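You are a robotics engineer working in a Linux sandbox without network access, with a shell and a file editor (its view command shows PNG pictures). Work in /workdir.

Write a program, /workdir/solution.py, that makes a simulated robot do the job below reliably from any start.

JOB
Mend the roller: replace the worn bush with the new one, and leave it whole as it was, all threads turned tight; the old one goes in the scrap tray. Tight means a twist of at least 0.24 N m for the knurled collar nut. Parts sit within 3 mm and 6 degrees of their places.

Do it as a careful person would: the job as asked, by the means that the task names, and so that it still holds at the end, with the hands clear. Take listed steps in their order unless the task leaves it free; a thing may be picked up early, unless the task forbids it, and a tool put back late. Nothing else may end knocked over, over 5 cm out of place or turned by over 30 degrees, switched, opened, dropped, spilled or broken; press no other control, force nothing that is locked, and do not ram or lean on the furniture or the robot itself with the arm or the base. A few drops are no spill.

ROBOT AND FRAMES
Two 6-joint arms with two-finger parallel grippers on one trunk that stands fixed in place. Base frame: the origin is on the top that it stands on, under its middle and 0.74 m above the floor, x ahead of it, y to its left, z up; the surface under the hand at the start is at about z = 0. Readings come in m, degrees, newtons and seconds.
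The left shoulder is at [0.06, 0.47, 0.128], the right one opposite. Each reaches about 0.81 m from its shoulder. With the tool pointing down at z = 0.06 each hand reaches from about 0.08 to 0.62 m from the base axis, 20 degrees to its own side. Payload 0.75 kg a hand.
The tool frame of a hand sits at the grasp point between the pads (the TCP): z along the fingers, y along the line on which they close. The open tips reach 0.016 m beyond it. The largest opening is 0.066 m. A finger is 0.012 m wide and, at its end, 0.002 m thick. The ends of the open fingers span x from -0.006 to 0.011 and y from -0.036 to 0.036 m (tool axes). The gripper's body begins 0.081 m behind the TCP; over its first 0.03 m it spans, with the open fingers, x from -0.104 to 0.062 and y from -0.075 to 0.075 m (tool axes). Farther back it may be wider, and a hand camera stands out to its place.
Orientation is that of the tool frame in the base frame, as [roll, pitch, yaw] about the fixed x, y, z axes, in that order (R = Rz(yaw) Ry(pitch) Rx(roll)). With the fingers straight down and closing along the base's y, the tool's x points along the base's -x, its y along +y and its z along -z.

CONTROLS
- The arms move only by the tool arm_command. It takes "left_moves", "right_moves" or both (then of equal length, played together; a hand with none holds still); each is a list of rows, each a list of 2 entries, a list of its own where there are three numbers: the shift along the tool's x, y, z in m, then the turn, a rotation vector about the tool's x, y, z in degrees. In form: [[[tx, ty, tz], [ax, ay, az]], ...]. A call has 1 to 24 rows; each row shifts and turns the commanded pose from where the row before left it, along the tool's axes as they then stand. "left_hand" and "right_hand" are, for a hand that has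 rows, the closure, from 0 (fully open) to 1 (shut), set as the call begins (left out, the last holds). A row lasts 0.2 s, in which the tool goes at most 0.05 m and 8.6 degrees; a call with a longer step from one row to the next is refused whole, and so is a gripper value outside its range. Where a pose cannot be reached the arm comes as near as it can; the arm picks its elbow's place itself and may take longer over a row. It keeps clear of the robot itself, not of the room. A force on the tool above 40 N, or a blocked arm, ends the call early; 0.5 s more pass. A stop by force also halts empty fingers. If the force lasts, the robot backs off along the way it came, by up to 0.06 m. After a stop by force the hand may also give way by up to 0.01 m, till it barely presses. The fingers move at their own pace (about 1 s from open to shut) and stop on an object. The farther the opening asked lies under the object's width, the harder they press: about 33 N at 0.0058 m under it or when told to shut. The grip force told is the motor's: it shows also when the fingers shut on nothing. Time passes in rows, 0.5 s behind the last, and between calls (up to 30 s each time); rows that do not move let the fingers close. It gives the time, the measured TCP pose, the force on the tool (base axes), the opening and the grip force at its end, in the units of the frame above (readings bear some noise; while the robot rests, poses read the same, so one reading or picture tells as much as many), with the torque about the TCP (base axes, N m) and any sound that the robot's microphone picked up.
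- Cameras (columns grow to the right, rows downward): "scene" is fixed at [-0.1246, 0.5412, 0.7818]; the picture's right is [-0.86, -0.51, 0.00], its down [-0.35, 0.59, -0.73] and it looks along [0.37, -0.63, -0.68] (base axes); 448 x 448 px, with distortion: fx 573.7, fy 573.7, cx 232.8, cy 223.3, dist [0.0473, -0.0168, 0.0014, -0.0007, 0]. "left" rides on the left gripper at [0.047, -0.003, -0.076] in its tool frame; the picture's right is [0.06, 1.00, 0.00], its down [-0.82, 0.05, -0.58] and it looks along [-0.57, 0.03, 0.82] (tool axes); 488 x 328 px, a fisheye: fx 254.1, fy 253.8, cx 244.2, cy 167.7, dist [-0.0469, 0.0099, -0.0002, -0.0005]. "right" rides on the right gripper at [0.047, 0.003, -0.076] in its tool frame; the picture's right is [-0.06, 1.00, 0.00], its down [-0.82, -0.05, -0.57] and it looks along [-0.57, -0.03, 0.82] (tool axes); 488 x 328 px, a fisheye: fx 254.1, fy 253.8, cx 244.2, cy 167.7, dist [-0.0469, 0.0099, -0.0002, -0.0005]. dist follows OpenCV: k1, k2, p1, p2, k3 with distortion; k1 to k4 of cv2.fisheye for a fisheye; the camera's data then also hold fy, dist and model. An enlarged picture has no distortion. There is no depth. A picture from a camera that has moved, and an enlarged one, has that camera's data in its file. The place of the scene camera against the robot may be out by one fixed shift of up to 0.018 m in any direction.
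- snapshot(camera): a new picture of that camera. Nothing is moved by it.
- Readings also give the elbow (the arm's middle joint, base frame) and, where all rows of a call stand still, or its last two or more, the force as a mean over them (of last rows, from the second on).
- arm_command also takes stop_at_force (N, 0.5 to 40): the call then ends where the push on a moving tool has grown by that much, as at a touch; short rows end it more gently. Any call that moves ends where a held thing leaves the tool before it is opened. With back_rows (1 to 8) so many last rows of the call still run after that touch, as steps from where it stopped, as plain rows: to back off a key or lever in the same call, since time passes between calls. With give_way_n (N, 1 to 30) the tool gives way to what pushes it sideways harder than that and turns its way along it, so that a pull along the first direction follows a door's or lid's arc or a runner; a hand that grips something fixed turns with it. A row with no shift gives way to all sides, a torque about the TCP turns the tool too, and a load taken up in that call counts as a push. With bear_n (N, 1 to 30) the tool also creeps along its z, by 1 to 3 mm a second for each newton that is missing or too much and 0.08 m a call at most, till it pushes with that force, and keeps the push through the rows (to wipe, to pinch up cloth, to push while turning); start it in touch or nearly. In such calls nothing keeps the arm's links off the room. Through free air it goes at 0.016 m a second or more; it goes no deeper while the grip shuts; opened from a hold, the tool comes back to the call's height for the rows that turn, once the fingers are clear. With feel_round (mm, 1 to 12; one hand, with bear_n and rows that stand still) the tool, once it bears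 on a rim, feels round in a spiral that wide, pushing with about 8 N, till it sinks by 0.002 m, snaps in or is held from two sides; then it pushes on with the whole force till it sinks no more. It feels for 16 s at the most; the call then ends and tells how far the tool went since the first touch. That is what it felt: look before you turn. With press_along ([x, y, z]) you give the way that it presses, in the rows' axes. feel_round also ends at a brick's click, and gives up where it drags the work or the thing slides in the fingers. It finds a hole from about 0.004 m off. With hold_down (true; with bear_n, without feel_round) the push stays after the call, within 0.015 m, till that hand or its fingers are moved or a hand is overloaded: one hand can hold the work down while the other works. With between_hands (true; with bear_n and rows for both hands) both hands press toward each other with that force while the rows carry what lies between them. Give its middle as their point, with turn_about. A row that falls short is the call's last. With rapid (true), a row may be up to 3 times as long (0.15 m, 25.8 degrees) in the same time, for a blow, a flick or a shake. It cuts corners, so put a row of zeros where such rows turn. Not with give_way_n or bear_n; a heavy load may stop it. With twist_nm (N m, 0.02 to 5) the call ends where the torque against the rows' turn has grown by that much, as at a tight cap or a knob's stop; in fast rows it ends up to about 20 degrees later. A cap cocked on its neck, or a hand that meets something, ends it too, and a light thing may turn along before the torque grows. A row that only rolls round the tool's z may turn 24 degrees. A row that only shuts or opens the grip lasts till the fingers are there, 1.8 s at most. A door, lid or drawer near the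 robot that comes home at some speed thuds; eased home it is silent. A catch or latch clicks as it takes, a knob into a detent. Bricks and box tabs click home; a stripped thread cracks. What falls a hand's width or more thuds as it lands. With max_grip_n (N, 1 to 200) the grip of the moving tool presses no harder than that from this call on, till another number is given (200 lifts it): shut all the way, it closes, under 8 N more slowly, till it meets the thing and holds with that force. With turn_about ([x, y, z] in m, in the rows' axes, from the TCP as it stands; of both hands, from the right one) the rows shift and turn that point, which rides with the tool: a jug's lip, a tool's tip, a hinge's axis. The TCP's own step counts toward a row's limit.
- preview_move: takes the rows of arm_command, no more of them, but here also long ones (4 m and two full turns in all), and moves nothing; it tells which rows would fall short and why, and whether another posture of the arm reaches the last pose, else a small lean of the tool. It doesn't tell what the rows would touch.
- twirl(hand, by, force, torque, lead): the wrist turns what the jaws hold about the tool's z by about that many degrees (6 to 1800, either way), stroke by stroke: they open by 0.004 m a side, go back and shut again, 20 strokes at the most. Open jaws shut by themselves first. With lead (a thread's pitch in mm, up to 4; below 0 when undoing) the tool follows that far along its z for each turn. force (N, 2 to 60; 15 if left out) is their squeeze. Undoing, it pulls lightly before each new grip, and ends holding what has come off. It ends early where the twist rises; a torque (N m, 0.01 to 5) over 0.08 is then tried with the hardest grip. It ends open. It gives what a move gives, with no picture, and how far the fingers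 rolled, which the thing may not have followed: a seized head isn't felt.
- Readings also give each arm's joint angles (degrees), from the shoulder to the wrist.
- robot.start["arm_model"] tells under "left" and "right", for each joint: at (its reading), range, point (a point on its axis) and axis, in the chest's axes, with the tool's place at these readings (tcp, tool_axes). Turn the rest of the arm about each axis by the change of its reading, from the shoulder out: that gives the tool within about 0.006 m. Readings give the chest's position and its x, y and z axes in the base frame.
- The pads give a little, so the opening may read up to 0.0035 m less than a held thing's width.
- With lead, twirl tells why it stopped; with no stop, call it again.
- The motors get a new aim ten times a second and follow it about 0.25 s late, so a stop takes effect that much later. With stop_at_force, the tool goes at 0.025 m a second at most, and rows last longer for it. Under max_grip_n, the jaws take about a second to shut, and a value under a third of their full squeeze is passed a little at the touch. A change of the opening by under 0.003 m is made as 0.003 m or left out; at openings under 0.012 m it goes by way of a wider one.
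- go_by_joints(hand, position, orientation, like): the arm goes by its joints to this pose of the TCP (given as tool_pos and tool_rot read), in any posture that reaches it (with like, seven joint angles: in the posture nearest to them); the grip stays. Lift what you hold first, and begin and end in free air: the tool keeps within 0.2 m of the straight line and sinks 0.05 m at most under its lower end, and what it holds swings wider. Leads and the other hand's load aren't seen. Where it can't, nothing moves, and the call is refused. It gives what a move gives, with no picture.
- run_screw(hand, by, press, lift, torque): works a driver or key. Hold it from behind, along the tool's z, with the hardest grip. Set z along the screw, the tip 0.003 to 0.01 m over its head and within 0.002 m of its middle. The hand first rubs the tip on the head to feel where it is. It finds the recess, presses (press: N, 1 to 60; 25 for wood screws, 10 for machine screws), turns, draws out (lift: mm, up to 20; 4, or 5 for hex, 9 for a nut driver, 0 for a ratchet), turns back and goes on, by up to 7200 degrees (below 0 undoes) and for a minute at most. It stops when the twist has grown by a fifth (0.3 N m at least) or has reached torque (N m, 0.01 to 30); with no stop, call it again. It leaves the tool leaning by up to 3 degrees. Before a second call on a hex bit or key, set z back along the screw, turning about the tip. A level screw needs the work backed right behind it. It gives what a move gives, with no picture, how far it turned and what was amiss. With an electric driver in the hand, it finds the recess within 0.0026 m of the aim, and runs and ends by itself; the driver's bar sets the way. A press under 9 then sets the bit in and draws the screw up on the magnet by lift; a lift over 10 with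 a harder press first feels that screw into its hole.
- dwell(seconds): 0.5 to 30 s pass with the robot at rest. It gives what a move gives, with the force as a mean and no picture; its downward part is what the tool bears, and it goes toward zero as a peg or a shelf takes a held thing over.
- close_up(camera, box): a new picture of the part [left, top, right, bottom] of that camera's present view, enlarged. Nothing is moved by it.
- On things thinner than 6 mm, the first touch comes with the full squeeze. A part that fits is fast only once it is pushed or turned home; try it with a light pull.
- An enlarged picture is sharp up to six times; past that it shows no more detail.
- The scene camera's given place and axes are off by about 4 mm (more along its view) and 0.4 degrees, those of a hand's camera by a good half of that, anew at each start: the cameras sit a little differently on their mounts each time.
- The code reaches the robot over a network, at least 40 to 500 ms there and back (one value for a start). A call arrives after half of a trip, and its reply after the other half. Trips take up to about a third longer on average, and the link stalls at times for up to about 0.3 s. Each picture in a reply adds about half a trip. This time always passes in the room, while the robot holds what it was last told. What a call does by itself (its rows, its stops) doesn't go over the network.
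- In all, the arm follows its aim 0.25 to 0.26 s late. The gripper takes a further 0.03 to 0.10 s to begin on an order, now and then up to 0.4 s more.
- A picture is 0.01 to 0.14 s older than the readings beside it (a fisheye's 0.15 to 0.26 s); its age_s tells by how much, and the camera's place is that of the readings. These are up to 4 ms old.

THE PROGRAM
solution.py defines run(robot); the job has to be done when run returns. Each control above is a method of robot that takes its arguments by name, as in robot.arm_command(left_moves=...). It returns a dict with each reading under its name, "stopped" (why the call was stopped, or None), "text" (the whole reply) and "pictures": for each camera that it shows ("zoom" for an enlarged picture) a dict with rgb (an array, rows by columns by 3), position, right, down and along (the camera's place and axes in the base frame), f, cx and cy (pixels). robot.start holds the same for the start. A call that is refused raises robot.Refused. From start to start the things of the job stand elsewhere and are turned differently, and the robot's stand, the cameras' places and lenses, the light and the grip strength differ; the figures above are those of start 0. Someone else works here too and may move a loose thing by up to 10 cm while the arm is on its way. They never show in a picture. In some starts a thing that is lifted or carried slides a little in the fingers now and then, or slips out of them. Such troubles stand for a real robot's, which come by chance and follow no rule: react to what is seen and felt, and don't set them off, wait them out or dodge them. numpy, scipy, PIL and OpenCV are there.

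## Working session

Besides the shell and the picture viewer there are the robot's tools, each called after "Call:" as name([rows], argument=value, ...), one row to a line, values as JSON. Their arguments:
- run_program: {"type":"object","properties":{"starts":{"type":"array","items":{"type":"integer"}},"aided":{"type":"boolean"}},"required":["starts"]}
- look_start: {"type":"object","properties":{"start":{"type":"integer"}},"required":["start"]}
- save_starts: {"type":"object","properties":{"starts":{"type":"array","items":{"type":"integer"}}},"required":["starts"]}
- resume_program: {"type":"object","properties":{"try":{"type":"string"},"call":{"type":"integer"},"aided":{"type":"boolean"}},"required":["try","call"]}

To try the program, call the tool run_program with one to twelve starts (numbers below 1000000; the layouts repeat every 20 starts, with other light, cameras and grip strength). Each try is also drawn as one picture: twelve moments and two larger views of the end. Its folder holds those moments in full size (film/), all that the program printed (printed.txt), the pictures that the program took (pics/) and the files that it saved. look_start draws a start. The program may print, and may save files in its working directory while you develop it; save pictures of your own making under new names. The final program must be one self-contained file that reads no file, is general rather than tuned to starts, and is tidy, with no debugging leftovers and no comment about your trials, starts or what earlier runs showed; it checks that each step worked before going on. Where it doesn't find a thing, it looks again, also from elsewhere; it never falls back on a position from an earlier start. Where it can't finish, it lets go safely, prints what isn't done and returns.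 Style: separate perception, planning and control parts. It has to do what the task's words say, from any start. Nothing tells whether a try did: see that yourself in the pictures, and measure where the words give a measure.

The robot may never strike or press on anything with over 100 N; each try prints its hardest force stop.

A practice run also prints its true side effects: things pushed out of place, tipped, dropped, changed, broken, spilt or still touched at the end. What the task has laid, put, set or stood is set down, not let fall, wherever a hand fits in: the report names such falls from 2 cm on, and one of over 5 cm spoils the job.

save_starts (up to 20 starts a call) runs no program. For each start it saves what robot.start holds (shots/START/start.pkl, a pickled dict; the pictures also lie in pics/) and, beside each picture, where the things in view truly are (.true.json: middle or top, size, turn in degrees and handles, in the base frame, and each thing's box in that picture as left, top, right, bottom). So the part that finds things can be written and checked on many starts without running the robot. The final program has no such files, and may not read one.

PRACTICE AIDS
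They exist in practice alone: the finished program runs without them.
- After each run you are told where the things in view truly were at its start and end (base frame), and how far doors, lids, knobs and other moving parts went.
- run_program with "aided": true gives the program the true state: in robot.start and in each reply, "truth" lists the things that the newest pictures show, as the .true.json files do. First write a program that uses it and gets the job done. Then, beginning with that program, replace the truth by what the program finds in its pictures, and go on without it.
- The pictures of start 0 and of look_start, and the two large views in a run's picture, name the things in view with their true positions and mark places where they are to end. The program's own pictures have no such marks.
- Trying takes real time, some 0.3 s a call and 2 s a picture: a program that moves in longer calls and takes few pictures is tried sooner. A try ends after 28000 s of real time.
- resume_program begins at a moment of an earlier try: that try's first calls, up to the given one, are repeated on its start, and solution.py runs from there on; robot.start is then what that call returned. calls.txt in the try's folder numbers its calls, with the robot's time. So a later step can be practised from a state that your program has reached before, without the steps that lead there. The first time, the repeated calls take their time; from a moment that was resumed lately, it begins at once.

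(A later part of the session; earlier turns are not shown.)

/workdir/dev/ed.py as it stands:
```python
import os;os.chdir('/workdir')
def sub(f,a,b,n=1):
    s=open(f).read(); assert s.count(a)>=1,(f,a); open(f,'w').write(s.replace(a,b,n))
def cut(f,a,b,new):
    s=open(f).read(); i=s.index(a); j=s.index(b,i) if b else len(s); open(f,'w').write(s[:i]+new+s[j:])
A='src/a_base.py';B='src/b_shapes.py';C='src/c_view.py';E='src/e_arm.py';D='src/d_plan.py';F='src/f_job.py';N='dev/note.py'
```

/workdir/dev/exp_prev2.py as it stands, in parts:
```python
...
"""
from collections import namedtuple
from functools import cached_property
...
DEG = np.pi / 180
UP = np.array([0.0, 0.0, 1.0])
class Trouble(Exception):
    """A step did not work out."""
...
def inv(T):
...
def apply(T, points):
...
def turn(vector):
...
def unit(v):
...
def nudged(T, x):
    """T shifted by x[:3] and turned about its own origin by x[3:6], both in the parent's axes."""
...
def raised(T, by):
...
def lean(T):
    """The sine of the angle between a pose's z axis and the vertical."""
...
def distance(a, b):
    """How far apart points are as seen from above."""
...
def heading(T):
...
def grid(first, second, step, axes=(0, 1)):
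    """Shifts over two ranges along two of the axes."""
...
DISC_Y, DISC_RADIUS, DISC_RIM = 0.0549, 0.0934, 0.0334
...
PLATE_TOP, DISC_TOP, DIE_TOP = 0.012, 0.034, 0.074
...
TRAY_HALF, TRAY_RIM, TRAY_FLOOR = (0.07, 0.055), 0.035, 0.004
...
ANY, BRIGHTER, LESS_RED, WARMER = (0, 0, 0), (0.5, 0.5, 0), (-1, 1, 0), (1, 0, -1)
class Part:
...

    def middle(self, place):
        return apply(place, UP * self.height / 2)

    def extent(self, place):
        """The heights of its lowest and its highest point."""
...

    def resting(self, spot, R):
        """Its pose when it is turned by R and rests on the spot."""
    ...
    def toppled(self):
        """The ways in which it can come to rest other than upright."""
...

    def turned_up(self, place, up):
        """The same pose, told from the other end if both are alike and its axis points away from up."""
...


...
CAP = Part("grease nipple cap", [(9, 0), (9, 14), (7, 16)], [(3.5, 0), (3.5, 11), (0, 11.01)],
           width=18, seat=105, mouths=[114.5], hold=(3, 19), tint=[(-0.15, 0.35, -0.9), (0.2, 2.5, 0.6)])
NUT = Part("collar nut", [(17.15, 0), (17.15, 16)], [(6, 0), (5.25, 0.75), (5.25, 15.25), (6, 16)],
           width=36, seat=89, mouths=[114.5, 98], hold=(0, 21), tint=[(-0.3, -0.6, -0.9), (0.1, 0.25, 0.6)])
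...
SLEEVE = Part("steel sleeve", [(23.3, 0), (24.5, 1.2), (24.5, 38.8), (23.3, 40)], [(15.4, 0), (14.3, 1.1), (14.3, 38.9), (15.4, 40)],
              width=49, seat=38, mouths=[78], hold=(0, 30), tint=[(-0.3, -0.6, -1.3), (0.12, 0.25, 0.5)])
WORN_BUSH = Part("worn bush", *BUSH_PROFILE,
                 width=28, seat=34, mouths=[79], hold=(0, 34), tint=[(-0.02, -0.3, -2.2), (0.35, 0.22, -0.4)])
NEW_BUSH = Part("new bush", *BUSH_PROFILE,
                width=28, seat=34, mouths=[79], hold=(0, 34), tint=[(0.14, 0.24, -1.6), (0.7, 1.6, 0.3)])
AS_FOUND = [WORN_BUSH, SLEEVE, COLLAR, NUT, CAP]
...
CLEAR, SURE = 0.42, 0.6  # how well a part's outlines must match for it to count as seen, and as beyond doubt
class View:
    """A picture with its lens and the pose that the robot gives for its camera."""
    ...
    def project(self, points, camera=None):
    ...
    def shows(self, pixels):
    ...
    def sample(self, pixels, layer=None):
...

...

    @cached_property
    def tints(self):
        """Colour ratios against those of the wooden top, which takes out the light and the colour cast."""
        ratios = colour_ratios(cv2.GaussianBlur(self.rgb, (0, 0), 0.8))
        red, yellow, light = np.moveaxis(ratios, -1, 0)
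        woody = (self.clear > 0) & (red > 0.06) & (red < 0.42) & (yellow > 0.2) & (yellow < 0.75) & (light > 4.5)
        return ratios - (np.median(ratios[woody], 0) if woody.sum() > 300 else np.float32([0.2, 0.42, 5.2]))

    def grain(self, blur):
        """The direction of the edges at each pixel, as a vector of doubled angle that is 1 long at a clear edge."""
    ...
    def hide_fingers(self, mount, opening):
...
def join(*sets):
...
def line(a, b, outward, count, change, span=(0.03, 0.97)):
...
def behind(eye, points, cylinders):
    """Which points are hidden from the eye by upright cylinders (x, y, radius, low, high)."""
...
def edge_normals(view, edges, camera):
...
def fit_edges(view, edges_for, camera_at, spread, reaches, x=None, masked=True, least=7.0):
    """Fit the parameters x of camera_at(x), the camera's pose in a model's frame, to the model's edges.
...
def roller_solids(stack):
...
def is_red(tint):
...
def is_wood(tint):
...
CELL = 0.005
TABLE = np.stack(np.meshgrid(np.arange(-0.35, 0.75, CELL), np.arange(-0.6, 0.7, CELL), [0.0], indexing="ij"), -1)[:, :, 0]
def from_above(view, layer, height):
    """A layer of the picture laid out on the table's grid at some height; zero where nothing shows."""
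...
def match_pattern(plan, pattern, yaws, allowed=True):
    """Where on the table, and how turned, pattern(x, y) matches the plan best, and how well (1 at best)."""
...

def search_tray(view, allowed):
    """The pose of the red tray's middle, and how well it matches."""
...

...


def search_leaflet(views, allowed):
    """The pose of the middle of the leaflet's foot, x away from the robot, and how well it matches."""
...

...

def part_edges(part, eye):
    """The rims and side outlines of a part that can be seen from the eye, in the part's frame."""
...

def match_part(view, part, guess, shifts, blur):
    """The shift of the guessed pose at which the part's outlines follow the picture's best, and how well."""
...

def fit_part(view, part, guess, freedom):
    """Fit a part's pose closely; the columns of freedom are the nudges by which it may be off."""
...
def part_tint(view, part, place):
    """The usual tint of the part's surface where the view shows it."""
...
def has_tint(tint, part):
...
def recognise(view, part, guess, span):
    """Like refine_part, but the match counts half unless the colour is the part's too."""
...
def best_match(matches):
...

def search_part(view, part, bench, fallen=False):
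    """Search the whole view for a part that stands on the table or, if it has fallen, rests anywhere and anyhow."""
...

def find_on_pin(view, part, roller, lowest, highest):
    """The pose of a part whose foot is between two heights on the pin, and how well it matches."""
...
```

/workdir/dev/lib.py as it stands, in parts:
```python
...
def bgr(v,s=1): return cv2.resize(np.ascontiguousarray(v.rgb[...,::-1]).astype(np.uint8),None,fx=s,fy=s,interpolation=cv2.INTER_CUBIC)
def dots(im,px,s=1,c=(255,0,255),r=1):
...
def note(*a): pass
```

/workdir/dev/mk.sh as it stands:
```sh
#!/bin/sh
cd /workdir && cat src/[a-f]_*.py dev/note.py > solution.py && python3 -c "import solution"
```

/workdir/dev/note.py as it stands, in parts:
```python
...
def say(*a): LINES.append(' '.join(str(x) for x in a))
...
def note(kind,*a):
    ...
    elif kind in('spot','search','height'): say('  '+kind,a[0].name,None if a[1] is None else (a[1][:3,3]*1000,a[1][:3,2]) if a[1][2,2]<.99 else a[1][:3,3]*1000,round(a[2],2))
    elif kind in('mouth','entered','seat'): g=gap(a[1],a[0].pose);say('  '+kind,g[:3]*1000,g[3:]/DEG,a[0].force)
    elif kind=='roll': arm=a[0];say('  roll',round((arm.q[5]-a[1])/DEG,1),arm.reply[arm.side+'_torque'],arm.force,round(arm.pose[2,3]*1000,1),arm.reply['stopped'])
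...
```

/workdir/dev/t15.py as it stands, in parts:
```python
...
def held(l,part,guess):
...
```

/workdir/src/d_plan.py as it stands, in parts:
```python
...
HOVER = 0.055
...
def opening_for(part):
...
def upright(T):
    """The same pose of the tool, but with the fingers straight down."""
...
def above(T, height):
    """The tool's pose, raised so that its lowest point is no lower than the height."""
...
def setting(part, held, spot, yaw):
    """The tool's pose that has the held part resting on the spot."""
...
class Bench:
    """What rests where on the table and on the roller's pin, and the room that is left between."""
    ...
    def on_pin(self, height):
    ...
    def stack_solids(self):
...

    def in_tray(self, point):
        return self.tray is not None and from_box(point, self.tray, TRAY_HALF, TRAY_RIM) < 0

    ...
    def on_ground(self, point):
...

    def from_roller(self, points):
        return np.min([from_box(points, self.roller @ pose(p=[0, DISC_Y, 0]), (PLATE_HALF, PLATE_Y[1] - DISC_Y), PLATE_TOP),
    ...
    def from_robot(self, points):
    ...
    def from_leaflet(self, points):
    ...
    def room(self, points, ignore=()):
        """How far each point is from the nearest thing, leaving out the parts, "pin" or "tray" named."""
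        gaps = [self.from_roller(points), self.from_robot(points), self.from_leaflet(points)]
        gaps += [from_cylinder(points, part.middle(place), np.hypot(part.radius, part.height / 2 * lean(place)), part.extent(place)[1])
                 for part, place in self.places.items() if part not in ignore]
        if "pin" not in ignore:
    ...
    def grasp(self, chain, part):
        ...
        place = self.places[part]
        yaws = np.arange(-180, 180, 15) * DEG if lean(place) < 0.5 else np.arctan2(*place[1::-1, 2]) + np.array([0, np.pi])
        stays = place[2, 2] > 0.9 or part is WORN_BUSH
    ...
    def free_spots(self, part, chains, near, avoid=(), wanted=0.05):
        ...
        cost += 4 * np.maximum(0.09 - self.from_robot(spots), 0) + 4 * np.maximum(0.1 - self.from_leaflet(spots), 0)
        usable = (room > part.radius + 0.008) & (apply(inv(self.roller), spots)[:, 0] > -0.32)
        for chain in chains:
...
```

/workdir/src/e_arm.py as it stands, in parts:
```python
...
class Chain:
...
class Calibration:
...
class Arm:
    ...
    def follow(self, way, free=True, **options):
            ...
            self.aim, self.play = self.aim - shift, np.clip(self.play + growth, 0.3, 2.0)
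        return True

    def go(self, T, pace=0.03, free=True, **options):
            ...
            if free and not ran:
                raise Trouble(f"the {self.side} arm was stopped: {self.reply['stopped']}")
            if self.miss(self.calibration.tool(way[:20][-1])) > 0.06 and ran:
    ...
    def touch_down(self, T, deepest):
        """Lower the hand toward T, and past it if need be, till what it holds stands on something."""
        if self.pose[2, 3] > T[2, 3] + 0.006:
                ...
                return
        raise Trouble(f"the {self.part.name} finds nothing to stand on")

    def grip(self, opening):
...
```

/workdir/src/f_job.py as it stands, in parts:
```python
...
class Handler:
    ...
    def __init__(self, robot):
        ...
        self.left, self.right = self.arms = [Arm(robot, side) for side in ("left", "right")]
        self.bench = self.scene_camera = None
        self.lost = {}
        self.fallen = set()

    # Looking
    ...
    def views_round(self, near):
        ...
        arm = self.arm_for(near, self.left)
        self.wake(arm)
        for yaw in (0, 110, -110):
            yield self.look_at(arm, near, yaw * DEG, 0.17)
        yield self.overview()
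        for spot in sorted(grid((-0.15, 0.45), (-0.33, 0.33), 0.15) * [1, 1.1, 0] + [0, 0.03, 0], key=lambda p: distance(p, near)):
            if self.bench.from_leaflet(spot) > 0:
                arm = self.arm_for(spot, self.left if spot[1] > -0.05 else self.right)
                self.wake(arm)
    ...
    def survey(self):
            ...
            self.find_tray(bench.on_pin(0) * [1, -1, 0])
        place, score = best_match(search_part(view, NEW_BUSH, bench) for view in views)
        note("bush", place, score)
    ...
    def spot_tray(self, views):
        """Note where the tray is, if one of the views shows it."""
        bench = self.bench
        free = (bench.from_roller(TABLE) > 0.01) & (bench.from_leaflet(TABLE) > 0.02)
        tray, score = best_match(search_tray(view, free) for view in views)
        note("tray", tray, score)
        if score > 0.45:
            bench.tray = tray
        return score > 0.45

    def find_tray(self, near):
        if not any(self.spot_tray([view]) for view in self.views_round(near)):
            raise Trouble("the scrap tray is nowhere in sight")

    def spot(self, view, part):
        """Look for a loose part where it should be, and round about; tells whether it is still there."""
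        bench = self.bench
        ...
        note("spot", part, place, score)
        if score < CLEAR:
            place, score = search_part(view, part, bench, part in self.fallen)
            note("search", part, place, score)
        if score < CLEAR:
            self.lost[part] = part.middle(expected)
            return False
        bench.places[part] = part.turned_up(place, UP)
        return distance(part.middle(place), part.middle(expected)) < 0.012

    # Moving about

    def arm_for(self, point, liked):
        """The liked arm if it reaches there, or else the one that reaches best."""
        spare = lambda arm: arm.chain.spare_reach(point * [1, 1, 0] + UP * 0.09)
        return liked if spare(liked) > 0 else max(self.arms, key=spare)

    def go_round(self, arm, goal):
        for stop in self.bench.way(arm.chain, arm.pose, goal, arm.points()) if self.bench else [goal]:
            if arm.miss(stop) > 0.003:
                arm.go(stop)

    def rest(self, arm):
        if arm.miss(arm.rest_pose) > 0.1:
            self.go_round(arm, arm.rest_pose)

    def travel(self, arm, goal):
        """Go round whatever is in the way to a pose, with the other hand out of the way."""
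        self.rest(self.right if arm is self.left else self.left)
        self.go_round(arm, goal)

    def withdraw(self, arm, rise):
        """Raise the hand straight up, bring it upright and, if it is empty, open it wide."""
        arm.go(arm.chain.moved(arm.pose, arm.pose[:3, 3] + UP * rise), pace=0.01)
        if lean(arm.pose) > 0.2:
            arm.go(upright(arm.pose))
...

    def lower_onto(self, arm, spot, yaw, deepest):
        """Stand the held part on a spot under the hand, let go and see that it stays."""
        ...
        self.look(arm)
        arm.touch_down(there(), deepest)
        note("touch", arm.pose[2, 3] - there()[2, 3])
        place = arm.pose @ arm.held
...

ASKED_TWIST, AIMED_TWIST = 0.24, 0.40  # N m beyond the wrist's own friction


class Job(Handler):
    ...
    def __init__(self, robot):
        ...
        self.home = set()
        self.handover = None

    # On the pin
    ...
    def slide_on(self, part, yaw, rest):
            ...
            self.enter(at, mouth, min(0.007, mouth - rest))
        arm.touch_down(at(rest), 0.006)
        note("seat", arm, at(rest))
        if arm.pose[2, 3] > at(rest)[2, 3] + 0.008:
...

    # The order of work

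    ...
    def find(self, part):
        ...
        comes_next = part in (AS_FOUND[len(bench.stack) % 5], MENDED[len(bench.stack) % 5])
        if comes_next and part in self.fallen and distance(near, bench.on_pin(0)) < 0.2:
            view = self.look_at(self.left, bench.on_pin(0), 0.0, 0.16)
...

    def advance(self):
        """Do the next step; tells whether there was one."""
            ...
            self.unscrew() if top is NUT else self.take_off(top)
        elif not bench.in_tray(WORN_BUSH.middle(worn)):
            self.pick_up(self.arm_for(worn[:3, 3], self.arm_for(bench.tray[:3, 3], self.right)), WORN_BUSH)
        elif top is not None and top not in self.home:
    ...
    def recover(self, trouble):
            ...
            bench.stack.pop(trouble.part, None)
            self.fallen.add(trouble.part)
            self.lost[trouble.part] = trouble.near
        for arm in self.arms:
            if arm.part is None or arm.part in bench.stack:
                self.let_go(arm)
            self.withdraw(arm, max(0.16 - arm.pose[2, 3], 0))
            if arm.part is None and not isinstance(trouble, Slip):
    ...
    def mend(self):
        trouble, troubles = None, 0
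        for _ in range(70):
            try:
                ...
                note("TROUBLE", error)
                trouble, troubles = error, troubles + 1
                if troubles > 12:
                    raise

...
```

```bash
cd /workdir && cp -r src dev/src_v2 && python3 - <<'E'
exec(open('/workdir/dev/ed.py').read())
sub(B,"""TRAY_HALF, TRAY_RIM""","""TOP_HALF = (0.4, 0.7)  # the roller is bolted to the middle of the table, which stands against a wall
TRAY_HALF, TRAY_RIM""")
sub(B,"""    def middle(self, place):""","""    @cached_property
    def skin(self):
        \"\"\"Points over its outside.\"\"\"
        heights = np.linspace(0, self.height, 12)
        return np.array([[r * np.cos(a), r * np.sin(a), z] for a in np.arange(16) * np.pi / 8
                         for r, z in zip(np.interp(heights, *self.outer.T[::-1]), heights)])

    def middle(self, place):""")
sub(B,"""    def turned_up(self""","""    def attitudes(self, step):
        \"\"\"Turns that point its axis every way, about a step apart.\"\"\"
        tilts = np.arange(0, (np.pi / 2 if self.reversible else np.pi) + step / 2, step)
        return [turn(UP * yaw) @ turn([0, tilt, 0]) for tilt in tilts
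                for yaw in np.linspace(0, 2 * np.pi, int(2 * np.pi * abs(np.sin(tilt)) / step) + 1, endpoint=False)]

    def turned_up(self""")

cut(C,"def search_tray(","def search_leaflet",'''def search_tray(view, allowed, last=None):
    """The pose of the red tray's middle, and how well it matches; what the view leaves open stays as it last was."""
    def pattern(x, y):
        outside = np.maximum(np.abs(x) - TRAY_HALF[0], np.abs(y) - TRAY_HALF[1])
        return np.where(outside < 0, 1.0, np.where(outside < 0.03, -0.4, 0.0))

    def fit_rim(guess):
        tray = lambda x: nudged(guess, np.r_[x[:2], 0, 0, 0, x[2]])
        fit = fit_edges(view, lambda eye: rim, lambda x: inv(tray(x)) @ view.camera, [0.008, 0.008, 5 * DEG], (12, 8, 4, 2))
        return tray(fit.x), fit.share + 0.08 * (guess is last)

    plan = from_above(view, is_red(view.tints) - 1.0 * is_wood(view.tints), 0.8 * TRAY_RIM)
    rough, score = match_pattern(plan, pattern, np.arange(0, 180, 9) * DEG, allowed)
    corners = [[*(np.array(signs) * TRAY_HALF), TRAY_RIM] for signs in ((1, -1), (1, 1), (-1, 1), (-1, -1))]
    rim = join(*(line(a, b, unit(np.add(a, b) * [1, 1, 0]), 25, LESS_RED, (0.1, 0.9)) for a, b in zip(corners, corners[1:] + corners[:1])))
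    guesses = [rough] + [last] * (last is not None and bool(distance(last[:3, 3], rough[:3, 3]) < 0.04))
    return best_match([(rough, 0.4)] + [fit_rim(guess) for guess in guesses])[0], score


''')
cut(C,"def match_part(","def fit_part",'''def outline_scores(view, part, guess, shifts, blur):
    """How well the part's outlines follow the picture's, for each shift of the guessed pose."""
    camera = inv(guess) @ view.camera
    edges = part_edges(part, camera[:3, 3])
    normal = edge_normals(view, edges, camera)[1]
    wanted = np.c_[normal[:, 0] ** 2 - normal[:, 1] ** 2, 2 * normal[:, 0] * normal[:, 1]]
    pixels = view.project(apply(guess, edges.points) + shifts[:, None])
    seen = view.shows(pixels)
    agreement = np.sum(view.sample(pixels, view.grain(blur)) * wanted, -1) * seen
    return agreement.sum(1) / np.maximum(seen.sum(1), 0.7 * len(wanted))


def match_part(views, part, guess, shifts, blur):
    """The shifted pose at which the part's outlines follow those of the pictures best, and how well."""
    score = np.mean([outline_scores(view, part, guess, shifts, blur) for view in views], 0)
    return pose(p=shifts[np.argmax(score)]) @ guess, float(score.max())


''')
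s=open(C).read();s=s.replace("match_part(view, part,","match_part([view], part,");open(C,'w').write(s)
cut(C,"def search_part(","def find_on_pin",'''def likely_spots(view, part, bench):
    """Spots that have about the part's colour and size, and all the vacant spots that the view shows."""
    ground = bench.ground(TABLE)
    alike = from_above(view, has_tint(view.tints, part) & ~is_wood(view.tints), ground + part.height / 2)
    blobs = cv2.GaussianBlur(alike, (0, 0), 0.6 * part.radius / CELL) - cv2.GaussianBlur(alike, (0, 0), 1.8 * part.radius / CELL)
    surface = TABLE + np.multiply.outer(ground, UP)
    vacant = (bench.room(surface + UP * 0.008, [part, "tray"]) > 0.003) & (bench.from_edge(surface) > 0)
    peaks = (blobs == cv2.dilate(blobs, np.ones((7, 7)))) & (blobs > 0.03) & vacant
    return surface[peaks][np.argsort(-blobs[peaks])[:6]], surface[::6, ::6][(vacant & view.shows(view.project(surface)))[::6, ::6]]


def search_standing(view, part, bench):
    """The likeliest pose in the whole view of a part that stands upright, and how well it matches."""
    return best_match(recognise(view, part, pose(p=spot), 0.018) for spot in likely_spots(view, part, bench)[0])


def search_fallen(view, part, bench):
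    """Poses at which the view may show a part that has come to rest anyhow, with how well they match."""
    spots, tiles = likely_spots(view, part, bench)
    shifts, found = grid((-0.018, 0.018), (-0.018, 0.018), 0.003), []
    for spot in np.vstack([spots, tiles[tiles[:, 2] > 0]]):
        found.append(best_match(match_part([view], part, part.resting(spot, R), shifts, 2.0) for R in [np.eye(3)] + part.toppled()))
    likely = [place for place, _ in sorted(found, key=lambda match: -match[1])[:10]]
    return [recognise(view, part, part.resting(bench.on_ground(part.middle(place)), place[:3, :3]), 0.006) for place in likely]


def fit_fallen(views, part, near, bench):
    """The pose of a part that rests or leans anyhow near a point, and how well it matches these close views."""
    around, rough = grid((-0.021, 0.021), (-0.021, 0.021), 0.003), []
    for R in part.attitudes(15 * DEG):
        place = part.resting(near * [1, 1, 0], R)
        skin = apply(place, part.skin) + around[:, None]
        lift = np.max(bench.ground(skin) - skin[..., 2], 1)
        rough.append(match_part(views, part, place, around + np.outer(lift, UP), 2.2))
    cube = (grid((-2, 2), (-2, 2), 1)[:, None] + np.outer(np.arange(-2, 3), UP)).reshape(-1, 3)
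    fits = []
    for place, _ in sorted(rough, key=lambda match: -match[1])[:6]:
        for step, blur in ((0.002, 1.6), (0.001, 1.1), (0.0005, 0.8), (0.0005, 0.8)):
            pivot = pose(p=UP * part.height / 2)
            turned = [place @ pivot @ pose(turn(tilt * 60 * step)) @ inv(pivot) for tilt in grid((-1, 1), (-1, 1), 1)]
            place, score = best_match(match_part(views, part, guess, cube * step, blur) for guess in turned)
        fits.append((place, score * (1.0 if any(has_tint(part_tint(view, part, place), part) for view in views) else 0.5)))
    return best_match(fits)


''')

sub(D,"""    def from_roller(self""","""    def from_edge(self, points):
        \"\"\"How far in from the table's edge each point is.\"\"\"
        return np.min(TOP_HALF - np.abs(apply(inv(self.roller), points)[..., :2]), -1)

    def from_roller(self""")
sub(D,"""        gaps = [self.from_roller(points), self.from_robot(points), self.from_leaflet(points)]
""","""        wall = TOP_HALF[0] - apply(inv(self.roller), points)[..., 0]
        gaps = [wall, self.from_roller(points), self.from_robot(points), self.from_leaflet(points)]
""")
sub(D,"(apply(inv(self.roller), spots)[:, 0] > -0.32)","(self.from_edge(spots) > 0.08)")
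sub(D,"if lean(place) < 0.5 else np.arctan2","if lean(place) < 0.15 else np.arctan2")

sub(E,"""                raise Trouble(f"the {self.side} arm was stopped: {self.reply['stopped']}")""","""                raise Trouble(f"the {self.side} arm was stopped on its way")""")
sub(E,'''till what it holds stands on something."""''','''and tell whether what it holds is felt to stand."""''')
sub(E,"""                return
        raise Trouble(f"the {self.part.name} finds nothing to stand on")""","""                return True
        return False""")

sub(F,"        self.fallen = set()\n","")
sub(F,"best_match(search_part(view, NEW_BUSH, bench) for view in views)","best_match(search_standing(view, NEW_BUSH, bench) for view in views)")
sub(F,"""        tray, score = best_match(search_tray(view, free) for view in views)""","""        tray, score = best_match(search_tray(view, free, bench.tray) for view in views)""")
sub(F,"""(bench.from_leaflet(TABLE) > 0.02)
""","""(bench.from_leaflet(TABLE) > 0.02) & (bench.from_edge(TABLE) > 0)
""")
cut(F,"""        if score < CLEAR:
            place, score = search_part(view, part, bench, part in self.fallen)""","    # Moving about","""        if score < CLEAR:
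            place, score = search_standing(view, part, bench)
            note("search", part, place, score)
            if score < SURE or distance(place[:3, 3], expected[:3, 3]) > 0.2:
                self.lost[part] = part.middle(expected)
                return False
        bench.places[part] = part.turned_up(place, UP)
        return distance(part.middle(place), part.middle(expected)) < 0.012

    def examine(self, part, near):
        \"\"\"Look closely, from two sides, at what may be a lost part; tells whether it is.\"\"\"
        arm = self.arm_for(near, self.left)
        self.wake(arm)
        views = [self.look_at(arm, near, arm.chain.bearing(near) + yaw * DEG, near[2] + 0.1) for yaw in (100, 0)]
        place, score = fit_fallen(views, part, near, self.bench)
        note("examined", part, place, score)
        if score > CLEAR:
            self.bench.places[part] = part.turned_up(place, UP)
        return score > CLEAR

    def search(self, part, near):
        \"\"\"Look for a lost part all over the table, beginning at a point; tells whether it was found.\"\"\"
        examined = []
        for view in self.views_round(near):
            guesses = [(part.middle(place), score) for place, score in search_fallen(view, part, self.bench) if score > 0.8 * CLEAR]
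            for middle, score in sorted(guesses, key=lambda guess: 0.4 * distance(guess[0], near) - guess[1])[:2]:
                note("guess", part, middle, score)
                if all(distance(middle, other) > 0.015 for other in examined):
                    examined.append(middle)
                    if self.examine(part, middle):
                        return True
        return False

""")
sub(F,"""            if self.bench.from_leaflet(spot) > 0:
""","""            if self.bench.from_leaflet(spot) > 0 and self.bench.from_edge(spot) > 0:
""")
sub(F,"""    def lower_onto(self""","""    def stand(self, arm, goal, deepest):
        \"\"\"Lower the held part till it stands; goal() is the hand's pose for that, given how the part is held.\"\"\"
        if not arm.touch_down(goal(), deepest):
            self.look(arm)
            if abs(arm.pose[2, 3] - goal()[2, 3]) > 0.004:
                raise Trouble(f"the {arm.part.name} finds nothing to stand on")

    def lower_onto(self""")
sub(F,"        arm.touch_down(there(), deepest)\n","        self.stand(arm, there, deepest)\n")
sub(F,"        arm.touch_down(at(rest), 0.006)\n","        self.stand(arm, lambda: at(rest), 0.006)\n")
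cut(F,"        bench = self.bench\n        spot = bench.on_ground(bench.tray[:3, 3])","    # The order of work","""        bench = self.bench
        middle = lambda: bench.on_ground(bench.tray[:3, 3])
        at = lambda yaw: setting(WORN_BUSH, arm.held, middle(), yaw)
        best_yaw = lambda: heading(bench.best_heading(arm.chain, at, opening_for(WORN_BUSH), [])[0])
        expected = middle()
        if not self.spot_tray([self.look_at(arm, expected, best_yaw(), 0.17, aside=0.07)]):
            self.find_tray(expected)
        elif distance(middle(), expected) < 0.035:
            yaw = best_yaw()
            self.travel(arm, upright(raised(at(yaw), HOVER)))
            self.lower_onto(arm, middle(), yaw, 0.015)
            self.laid_in_tray = True

""")
sub(F,"        self.handover = None\n","        self.laid_in_tray = False\n        self.handover = None\n")
cut(F,"        if comes_next and part in self.fallen","    def advance","""        on_pin = comes_next and distance(near, bench.on_pin(0)) < 0.2
        if on_pin and self.see_on_pin(self.look_at(self.left, bench.on_pin(0), 0.0, 0.16), part):
            if part not in (NUT, CAP) and bench.stack[part][2, 3] < part.seat + 0.004:
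                self.home.add(part)
        elif not self.search(part, near):
            raise Trouble(f"the {part.name} is nowhere in sight")
        del self.lost[part]

""")
sub(F,"        elif not bench.in_tray(WORN_BUSH.middle(worn)):\n","        elif not (self.laid_in_tray and bench.in_tray(WORN_BUSH.middle(worn))):\n")
sub(F,"            self.fallen.add(trouble.part)\n","")
sub(F,"""        trouble, troubles = None, 0
""","""        trouble, troubles = None, Counter()
""")
sub(F,"""                trouble, troubles = error, troubles + 1
                if troubles > 12:
""","""                trouble = error
                troubles[str(error)] += 1
                if troubles[str(error)] >= MOST_REPEATS:
""")
sub(F,"for _ in range(70):","for _ in range(MOST_STEPS):")
sub(F,"""# N m beyond the wrist's own friction
""","""# N m beyond the wrist's own friction
MOST_STEPS, MOST_REPEATS = 90, 4
""")
sub(A,"import namedtuple","import Counter, namedtuple")
# a failed pick-up: the part is looked for afresh
sub(F,"""        self.wake(arm)
        grasp = bench.grasp(arm.chain, part)
""","""        self.wake(arm)
        self.sought = part
        grasp = bench.grasp(arm.chain, part)
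""")
sub(F,"        self.bench = self.scene_camera = None\n","        self.bench = self.scene_camera = self.sought = None\n")
sub(F,"""            self.lost[trouble.part] = trouble.near
""","""            self.lost[trouble.part] = trouble.near
        elif bench is not None and self.sought in bench.places:
            self.lost[self.sought] = self.sought.middle(bench.places.pop(self.sought))
            self.laid_in_tray |= self.sought is WORN_BUSH and bool(bench.in_tray(self.lost[WORN_BUSH]))
""")
sub(F,"""        bench = self.bench
        holder =""","""        bench, self.sought = self.bench, None
        holder =""")
sub(N,"    elif kind in('mouth'","""    elif kind=='guess': say('  guess',a[0].name,a[1]*1000,round(a[2],2))
    elif kind=='examined':
        T=a[1];say('  examined',a[0].name,a[0].middle(T)*1000,'tilt %.0f dir %.0f'%(np.degrees(np.arccos(np.clip(T[2,2],-1,1))),np.degrees(np.arctan2(T[1,2],T[0,2]))),round(a[2],2),'truth',[(x['centre'],x.get('tilt'),x.get('yaw')) for x in LOG[-1]['truth'] or [] if x['name'].endswith(a[0].name)][:1])
    elif kind in('mouth'""")
E
grep -n "search_part\|fallen" src/*.py | cut -c1-140; dev/mk.sh
cat > dev/ff.py <<'E'
from lib import *
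def bench_of(l):
    st=pickle.load(open('/workdir/shots/0/start.pkl','rb'))
    b=Bench(l['roller'],[Chain(st,s).shoulder for s in('left','right')]);b.tray=l['tray'];b.leaflet=l['leaflet'];b.mast=l['mast']
    N={p.name:p for p in AS_FOUND+[NEW_BUSH]}
    b.stack={N[n]:raised(b.roller,N[n].seat) for n in l['stack']};b.places={N[n]:T for n,T in l['places'].items()}
    return b
def v_of(l):
    v=View(l['pic']);v.camera=l['eye'];v.hide_fingers(l['eye'],l['opening']);v.camera=l['camera'];return v
def desc(part,T,s): return '%s tilt %.0f dir %.0f score %.2f'%(part.middle(T)*1000,np.degrees(np.arccos(np.clip(T[2,2],-1,1))),np.degrees(np.arctan2(T[1,2],T[0,2])),s)
def draw(v,part,T,s=1.5):
    im=bgr(v,s);dots(im,v.project(apply(T,part_edges(part,(inv(T)@v.camera)[:3,3]).points)),s,(0,255,0),.6);return im
if __name__=='__main__':
    ims=[]
    LOG,_=pickle.load(open('/workdir/runs/025_start5/log.pkl','rb'));b=bench_of(LOG[41])
    t=time.time();G=search_fallen(v_of(LOG[41]),WORN_BUSH,b);print(time.time()-t)
    for g in sorted(G,key=lambda g:-g[1])[:4]: print(desc(WORN_BUSH,*g))
    V=[v_of(LOG[i]) for i in (41,43)]
    t=time.time();T,s=fit_fallen(V,WORN_BUSH,np.array([.31,.085,.03]),b);print(time.time()-t,desc(WORN_BUSH,T,s))
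    ims+=[draw(v,WORN_BUSH,T) for v in V]
    LOG,_=pickle.load(open('/workdir/runs/025_start4/log.pkl','rb'))
    L=open('/workdir/runs/025_start4/notes.txt').read().split('SLIP steel')[1].split('\n');i=[int(l.split()[1]) for l in L if l.startswith('  look')][1]
    b=bench_of(LOG[i]);G=search_fallen(v_of(LOG[i]),SLEEVE,b)
    for g in sorted(G,key=lambda g:-g[1])[:4]: print(desc(SLEEVE,*g))
    V=[v_of(LOG[k]) for k in (i-1,i)]
    T,s=fit_fallen(V,SLEEVE,np.array([.07,.19,.03]),b);print(desc(SLEEVE,T,s))
    ims+=[draw(v,SLEEVE,T) for v in V]
    cv2.imwrite('a.png',np.vstack([np.hstack(ims[:2]),np.hstack(ims[2:])]))
E
cd dev && python3 ff.py
```

```text
src/c_view.py:413:def search_fallen(view, part, bench):
src/c_view.py:423:def fit_fallen(views, part, near, bench):
src/f_job.py:148:        place, score = fit_fallen(views, part, near, self.bench)
src/f_job.py:158:            guesses = [(part.middle(place), score) for place, score in search_fallen(view, part, self.bench) if score > 0.8
12.925198078155518
[345.87 101.98  29.42] tilt 98 dir 110 score 0.48
[329.92  95.36  29.48] tilt 98 dir 108 score 0.35
[352.98 104.68  29.33] tilt 98 dir 119 score 0.25
[230.18 242.25  51.44] tilt 98 dir -178 score 0.23
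10.74199914932251 [307.5   68.5   22.66] tilt 114 dir -90 score 0.78
[120.28 237.15  58.45] tilt 90 dir 149 score 0.33
[552.73 315.42  24.49] tilt 90 dir 102 score 0.30
[102.86 286.06  36.48] tilt 90 dir 0 score 0.22
[121.38 166.11  58.52] tilt 90 dir 44 score 0.21
[ 74.5  187.5   43.83] tilt 77 dir 10 score 0.32
```

View /workdir/dev/a.png

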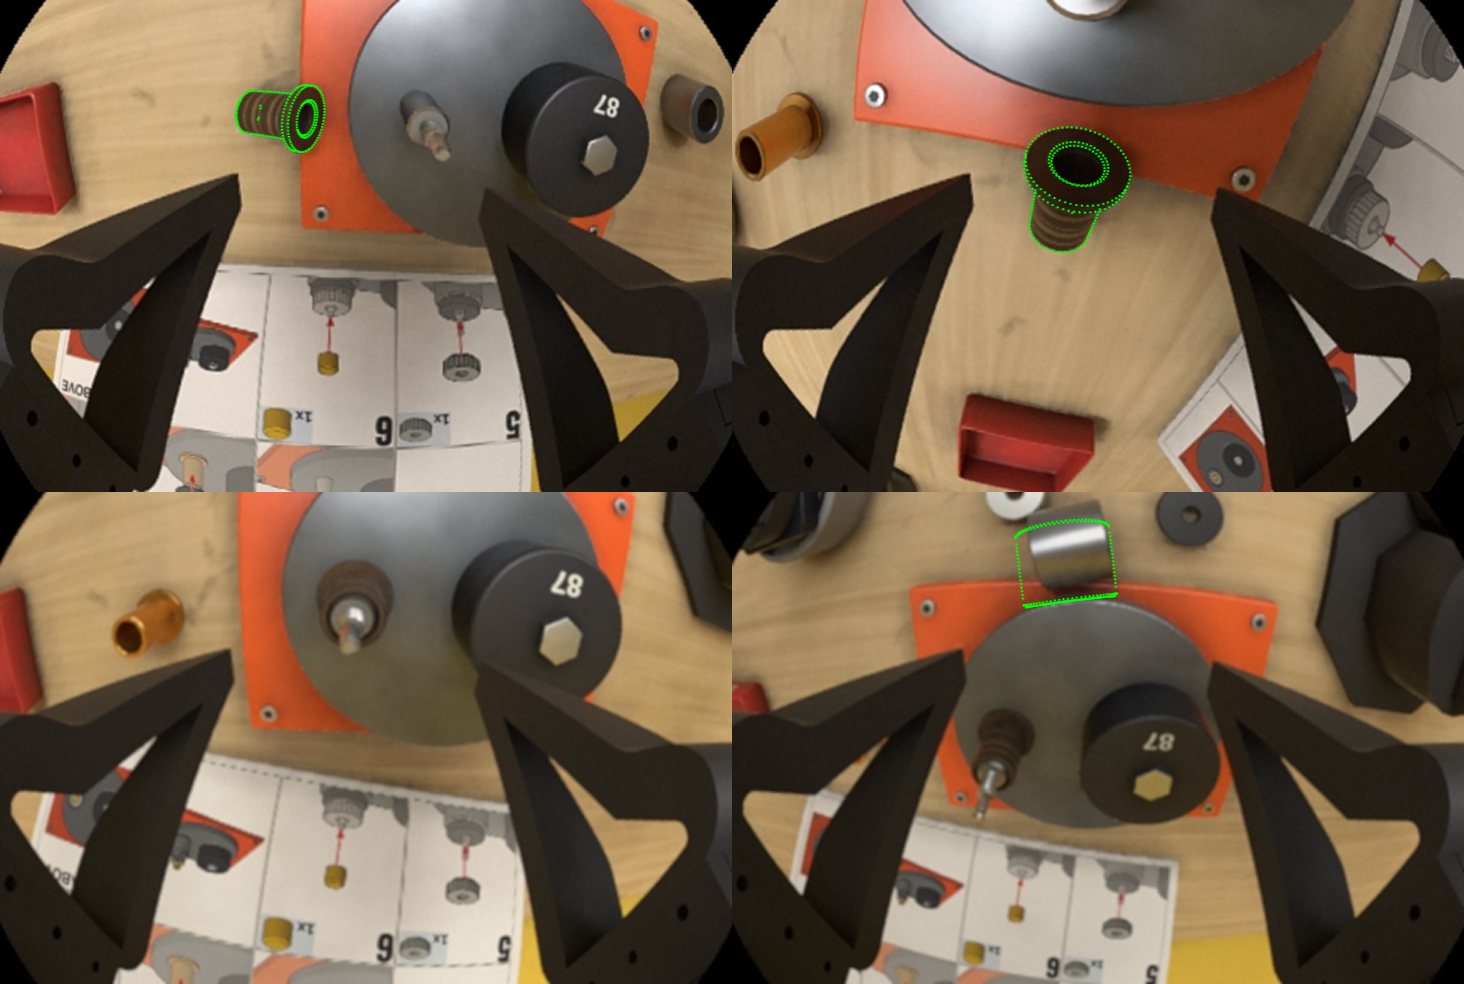

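```bash
cd /workdir && python3 - <<'E'
exec(open('/workdir/dev/ed.py').read())
cut(C,"def likely_spots(","def fit_fallen",'''def likely_spots(view, part, bench):
    """Spots where something of about the part's colour and size shows that is none of the known things, and how clearly."""
    ground, eye = bench.ground(TABLE), view.camera[:3, 3]
    surface = TABLE + np.multiply.outer(ground, UP)
    beyond = eye + 1.5 * (surface + UP * part.height / 2 - eye)
    known = behind(eye, beyond.reshape(-1, 3), bench.cylinders()).reshape(ground.shape)
    alike = from_above(view, has_tint(view.tints, part) & ~is_wood(view.tints), ground + part.height / 2)
    vacant = (bench.room(surface + UP * 0.008, [part, "tray"]) > 0.002) & (bench.from_edge(surface) > 0.01)
    near, far = (cv2.GaussianBlur(alike * ~known, (0, 0), size * part.radius / CELL) for size in (0.6, 1.8))
    blobs = near - far
    peaks = (blobs == cv2.dilate(blobs, np.ones((7, 7)))) & (blobs > 0.03) & vacant
    return sorted(zip(surface[peaks], blobs[peaks]), key=lambda peak: -peak[1])[:6]


def search_standing(view, part, bench):
    """The likeliest pose in the whole view of a part that stands upright, and how well it matches."""
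    return best_match(recognise(view, part, pose(p=spot), 0.018) for spot, _ in likely_spots(view, part, bench))


def search_fallen(view, part, bench):
    """Points at which the view may show a part that has come to rest anyhow, and how clearly."""
    guesses = [(spot + UP * part.height / 2, 2 * strength) for spot, strength in likely_spots(view, part, bench)]
    shifts, found = grid((-0.015, 0.015), (-0.015, 0.015), 0.003), []
    for tile in apply(bench.roller, grid((-0.09, 0.09), (DISC_Y - 0.09, DISC_Y + 0.09), 0.03)):
        spot = bench.on_ground(tile)
        if spot[2] > PLATE_TOP and view.shows(view.project(spot)):
            found.append(best_match(match_part([view], part, part.resting(spot, R), shifts, 2.0) for R in [np.eye(3)] + part.toppled()))
    for place, _ in sorted(found, key=lambda match: -match[1])[:6]:
        place, score = recognise(view, part, part.resting(bench.on_ground(part.middle(place)), place[:3, :3]), 0.006)
        if bench.room(part.middle(place)) > 0.004:
            guesses.append((part.middle(place), score))
    return guesses


''')
sub(C,"grid((-0.021, 0.021), (-0.021, 0.021), 0.003), []","grid((-0.027, 0.027), (-0.027, 0.027), 0.003), []")
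sub(D,"""    def in_tray(self""","""    def cylinders(self):
        \"\"\"The round things that are known, as (x, y, radius, low, high).\"\"\"
        solids = [(apply(self.roller, [x, y, 0]), radius, top) for x, y, radius, _, top in roller_solids(self.stack_solids())]
        solids += [(part.middle(place), part.footprint(place), part.extent(place)[1]) for part, place in self.places.items()]
        solids += [(self.mast, 0.05, 0.115)] + [(shoulder, 0.11, 0.03) for shoulder in self.shoulders]
        return [(*centre[:2], radius + 0.004, 0, top + 0.003) for centre, radius, top in solids]

    def in_tray(self""")
sub(D,"np.hypot(part.radius, part.height / 2 * lean(place)), part.extent(place)[1])\n                 for","part.footprint(place), part.extent(place)[1])\n                 for")
sub(B,"""    def extent(self""","""    def footprint(self, place):
        \"\"\"Its radius as seen from above.\"\"\"
        return np.hypot(self.radius, self.height / 2 * lean(place))

    def extent(self""")
sub(F,"""            guesses = [(part.middle(place), score) for place, score in search_fallen(view, part, self.bench) if score > 0.8 * CLEAR]
""","""            guesses = [guess for guess in search_fallen(view, part, self.bench) if guess[1] > 0.8 * CLEAR]
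""")
E
dev/mk.sh; cd dev; cat > ff2.py <<'E'
from ff import *
def show(run,i,part):
    LOG,_=pickle.load(open(f'/workdir/runs/{run}/log.pkl','rb'));b=bench_of(LOG[i]);b.places.pop(part,None)
    t=time.time();G=search_fallen(v_of(LOG[i]),part,b)
    print(run,i,part.name,'%.1fs'%(time.time()-t),[x['centre'] for x in LOG[i]['truth'] if x['name'].endswith(part.name)][:1],[((g[0]*1000).round().tolist(),round(float(g[1]),2)) for g in sorted(G,key=lambda g:-g[1])[:5]])
import re
N={p.name:p for p in AS_FOUND+[NEW_BUSH]}
for f in sorted(glob.glob('/workdir/runs/02[145]_*/notes.txt')):
    for seg in open(f).read().split('SLIP ')[1:]:
        name=seg.split(' near')[0];L=seg.split('\n');k=[j for j,l in enumerate(L) if l.startswith('  search')]
        if not k: continue
        i=[int(l.split()[1]) for l in L[:k[0]] if l.startswith('  look')][-1]
        show(f.split('/')[-2],i,N[name])
E
python3 ff2.py
```

```text
021_start0 51 thrust collar 1.0s [[0.137, 0.289, 0.005]] [([660.0, -5.0, 5.0], 0.86), ([305.0, 171.0, 55.0], 0.53), ([395.0, 35.0, 5.0], 0.32), ([301.0, 135.0, 55.0], 0.27), ([291.0, 160.0, 55.0], 0.25)]
021_start13 49 worn bush 2.6s [[0.201, -0.046, 0.017]] [([210.0, -65.0, 22.0], 0.59), ([292.0, 152.0, 51.0], 0.21), ([292.0, 150.0, 52.0], 0.21), ([219.0, 100.0, 51.0], 0.2), ([219.0, 100.0, 51.0], 0.2)]
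021_start17 54 new bush 1.6s [[0.214, -0.036, 0.022]] [([340.0, 40.0, 34.0], 1.15), ([215.0, 45.0, 34.0], 0.96), ([210.0, -45.0, 22.0], 0.96), ([205.0, 210.0, 34.0], 0.92), ([217.0, 136.0, 51.0], 0.22)]
024_start11 24 collar nut 1.7s [[0.139, 0.115, 0.008]] [([130.0, 120.0, 8.0], 1.24), ([300.0, 203.0, 51.0], 0.6), ([655.0, -105.0, 8.0], 0.26), ([260.0, 203.0, 91.0], 0.24), ([319.0, 147.0, 51.0], 0.23)]
025_start0 61 thrust collar 2.6s [[0.213, 0.187, 0.039]] [([227.0, 186.0, 39.0], 0.72), ([227.0, 186.0, 39.0], 0.72), ([239.0, 274.0, 55.0], 0.42), ([264.0, 275.0, 55.0], 0.3), ([304.0, 296.0, 55.0], 0.25)]
025_start0 69 collar nut 1.6s [[0.232, 0.137, 0.042]] [([247.0, 136.0, 42.0], 0.78), ([323.0, 197.0, 51.0], 0.6), ([580.0, 290.0, 8.0], 0.48), ([296.0, 103.0, 29.0], 0.27), ([217.0, 216.0, 51.0], 0.27)]
025_start2 35 steel sleeve 3.1s [[-0.15, 0.231, 0.02]] [([125.0, 260.0, 94.0], 1.04), ([-135.0, 240.0, 20.0], 1.0), ([185.0, 205.0, 54.0], 0.55), ([435.0, 525.0, 20.0], 0.37), ([57.0, 175.0, 54.0], 0.29)]
025_start2 52 new bush 4.8s [[0.127, 0.082, 0.034]] [([170.0, 120.0, 34.0], 1.12), ([170.0, 295.0, 34.0], 0.58), ([50.0, 290.0, 56.0], 0.44), ([44.0, 232.0, 51.0], 0.23), ([157.0, 217.0, 51.0], 0.23)]
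025_start3 23 collar nut 1.8s [[0.159, 0.138, 0.042]] [([159.0, 158.0, 51.0], 0.54), ([540.0, 300.0, 8.0], 0.49), ([610.0, 325.0, 8.0], 0.48), ([169.0, 184.0, 51.0], 0.29), ([181.0, 96.0, 51.0], 0.28)]
025_start4 8 grease nipple cap 2.3s [] [([105.0, 217.0, 43.0], 0.25), ([175.0, 119.0, 43.0], 0.25), ([207.0, 195.0, 43.0], 0.22)]
025_start4 46 collar nut 3.1s [[0.041, 0.169, 0.008]] [([40.0, 165.0, 8.0], 1.09), ([540.0, -75.0, 8.0], 0.62), ([199.0, 194.0, 51.0], 0.61), ([143.0, 128.0, 51.0], 0.54), ([144.0, 128.0, 51.0], 0.54)]
025_start4 57 steel sleeve 4.1s [[0.065, 0.192, 0.024]] [([65.0, 190.0, 20.0], 0.76), ([555.0, 315.0, 20.0], 0.47), ([182.0, 180.0, 58.0], 0.46), ([182.0, 180.0, 59.0], 0.38), ([50.0, 20.0, 20.0], 0.34)]
025_start5 9 grease nipple cap 2.3s [[0.133, 0.166, 0.008]] [([135.0, 165.0, 8.0], 1.19), ([297.0, 182.0, 43.0], 0.27), ([308.0, 196.0, 43.0], 0.26), ([248.0, 130.0, 43.0], 0.24), ([274.0, 123.0, 43.0], 0.16)]
025_start5 41 worn bush 4.5s [[0.302, 0.068, 0.022]] [([304.0, 137.0, 52.0], 0.43), ([310.0, 138.0, 51.0], 0.42), ([230.0, 242.0, 51.0], 0.23), ([315.0, -110.0, 22.0], 0.22), ([285.0, 365.0, 22.0], 0.2)]
025_start6 29 thrust collar 2.2s [[0.045, 0.191, 0.005]] [([50.0, 190.0, 5.0], 1.19), ([635.0, -65.0, 5.0], 0.77), ([273.0, 98.0, 55.0], 0.52), ([357.0, 124.0, 39.0], 0.35), ([272.0, 188.0, 55.0], 0.28)]
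```

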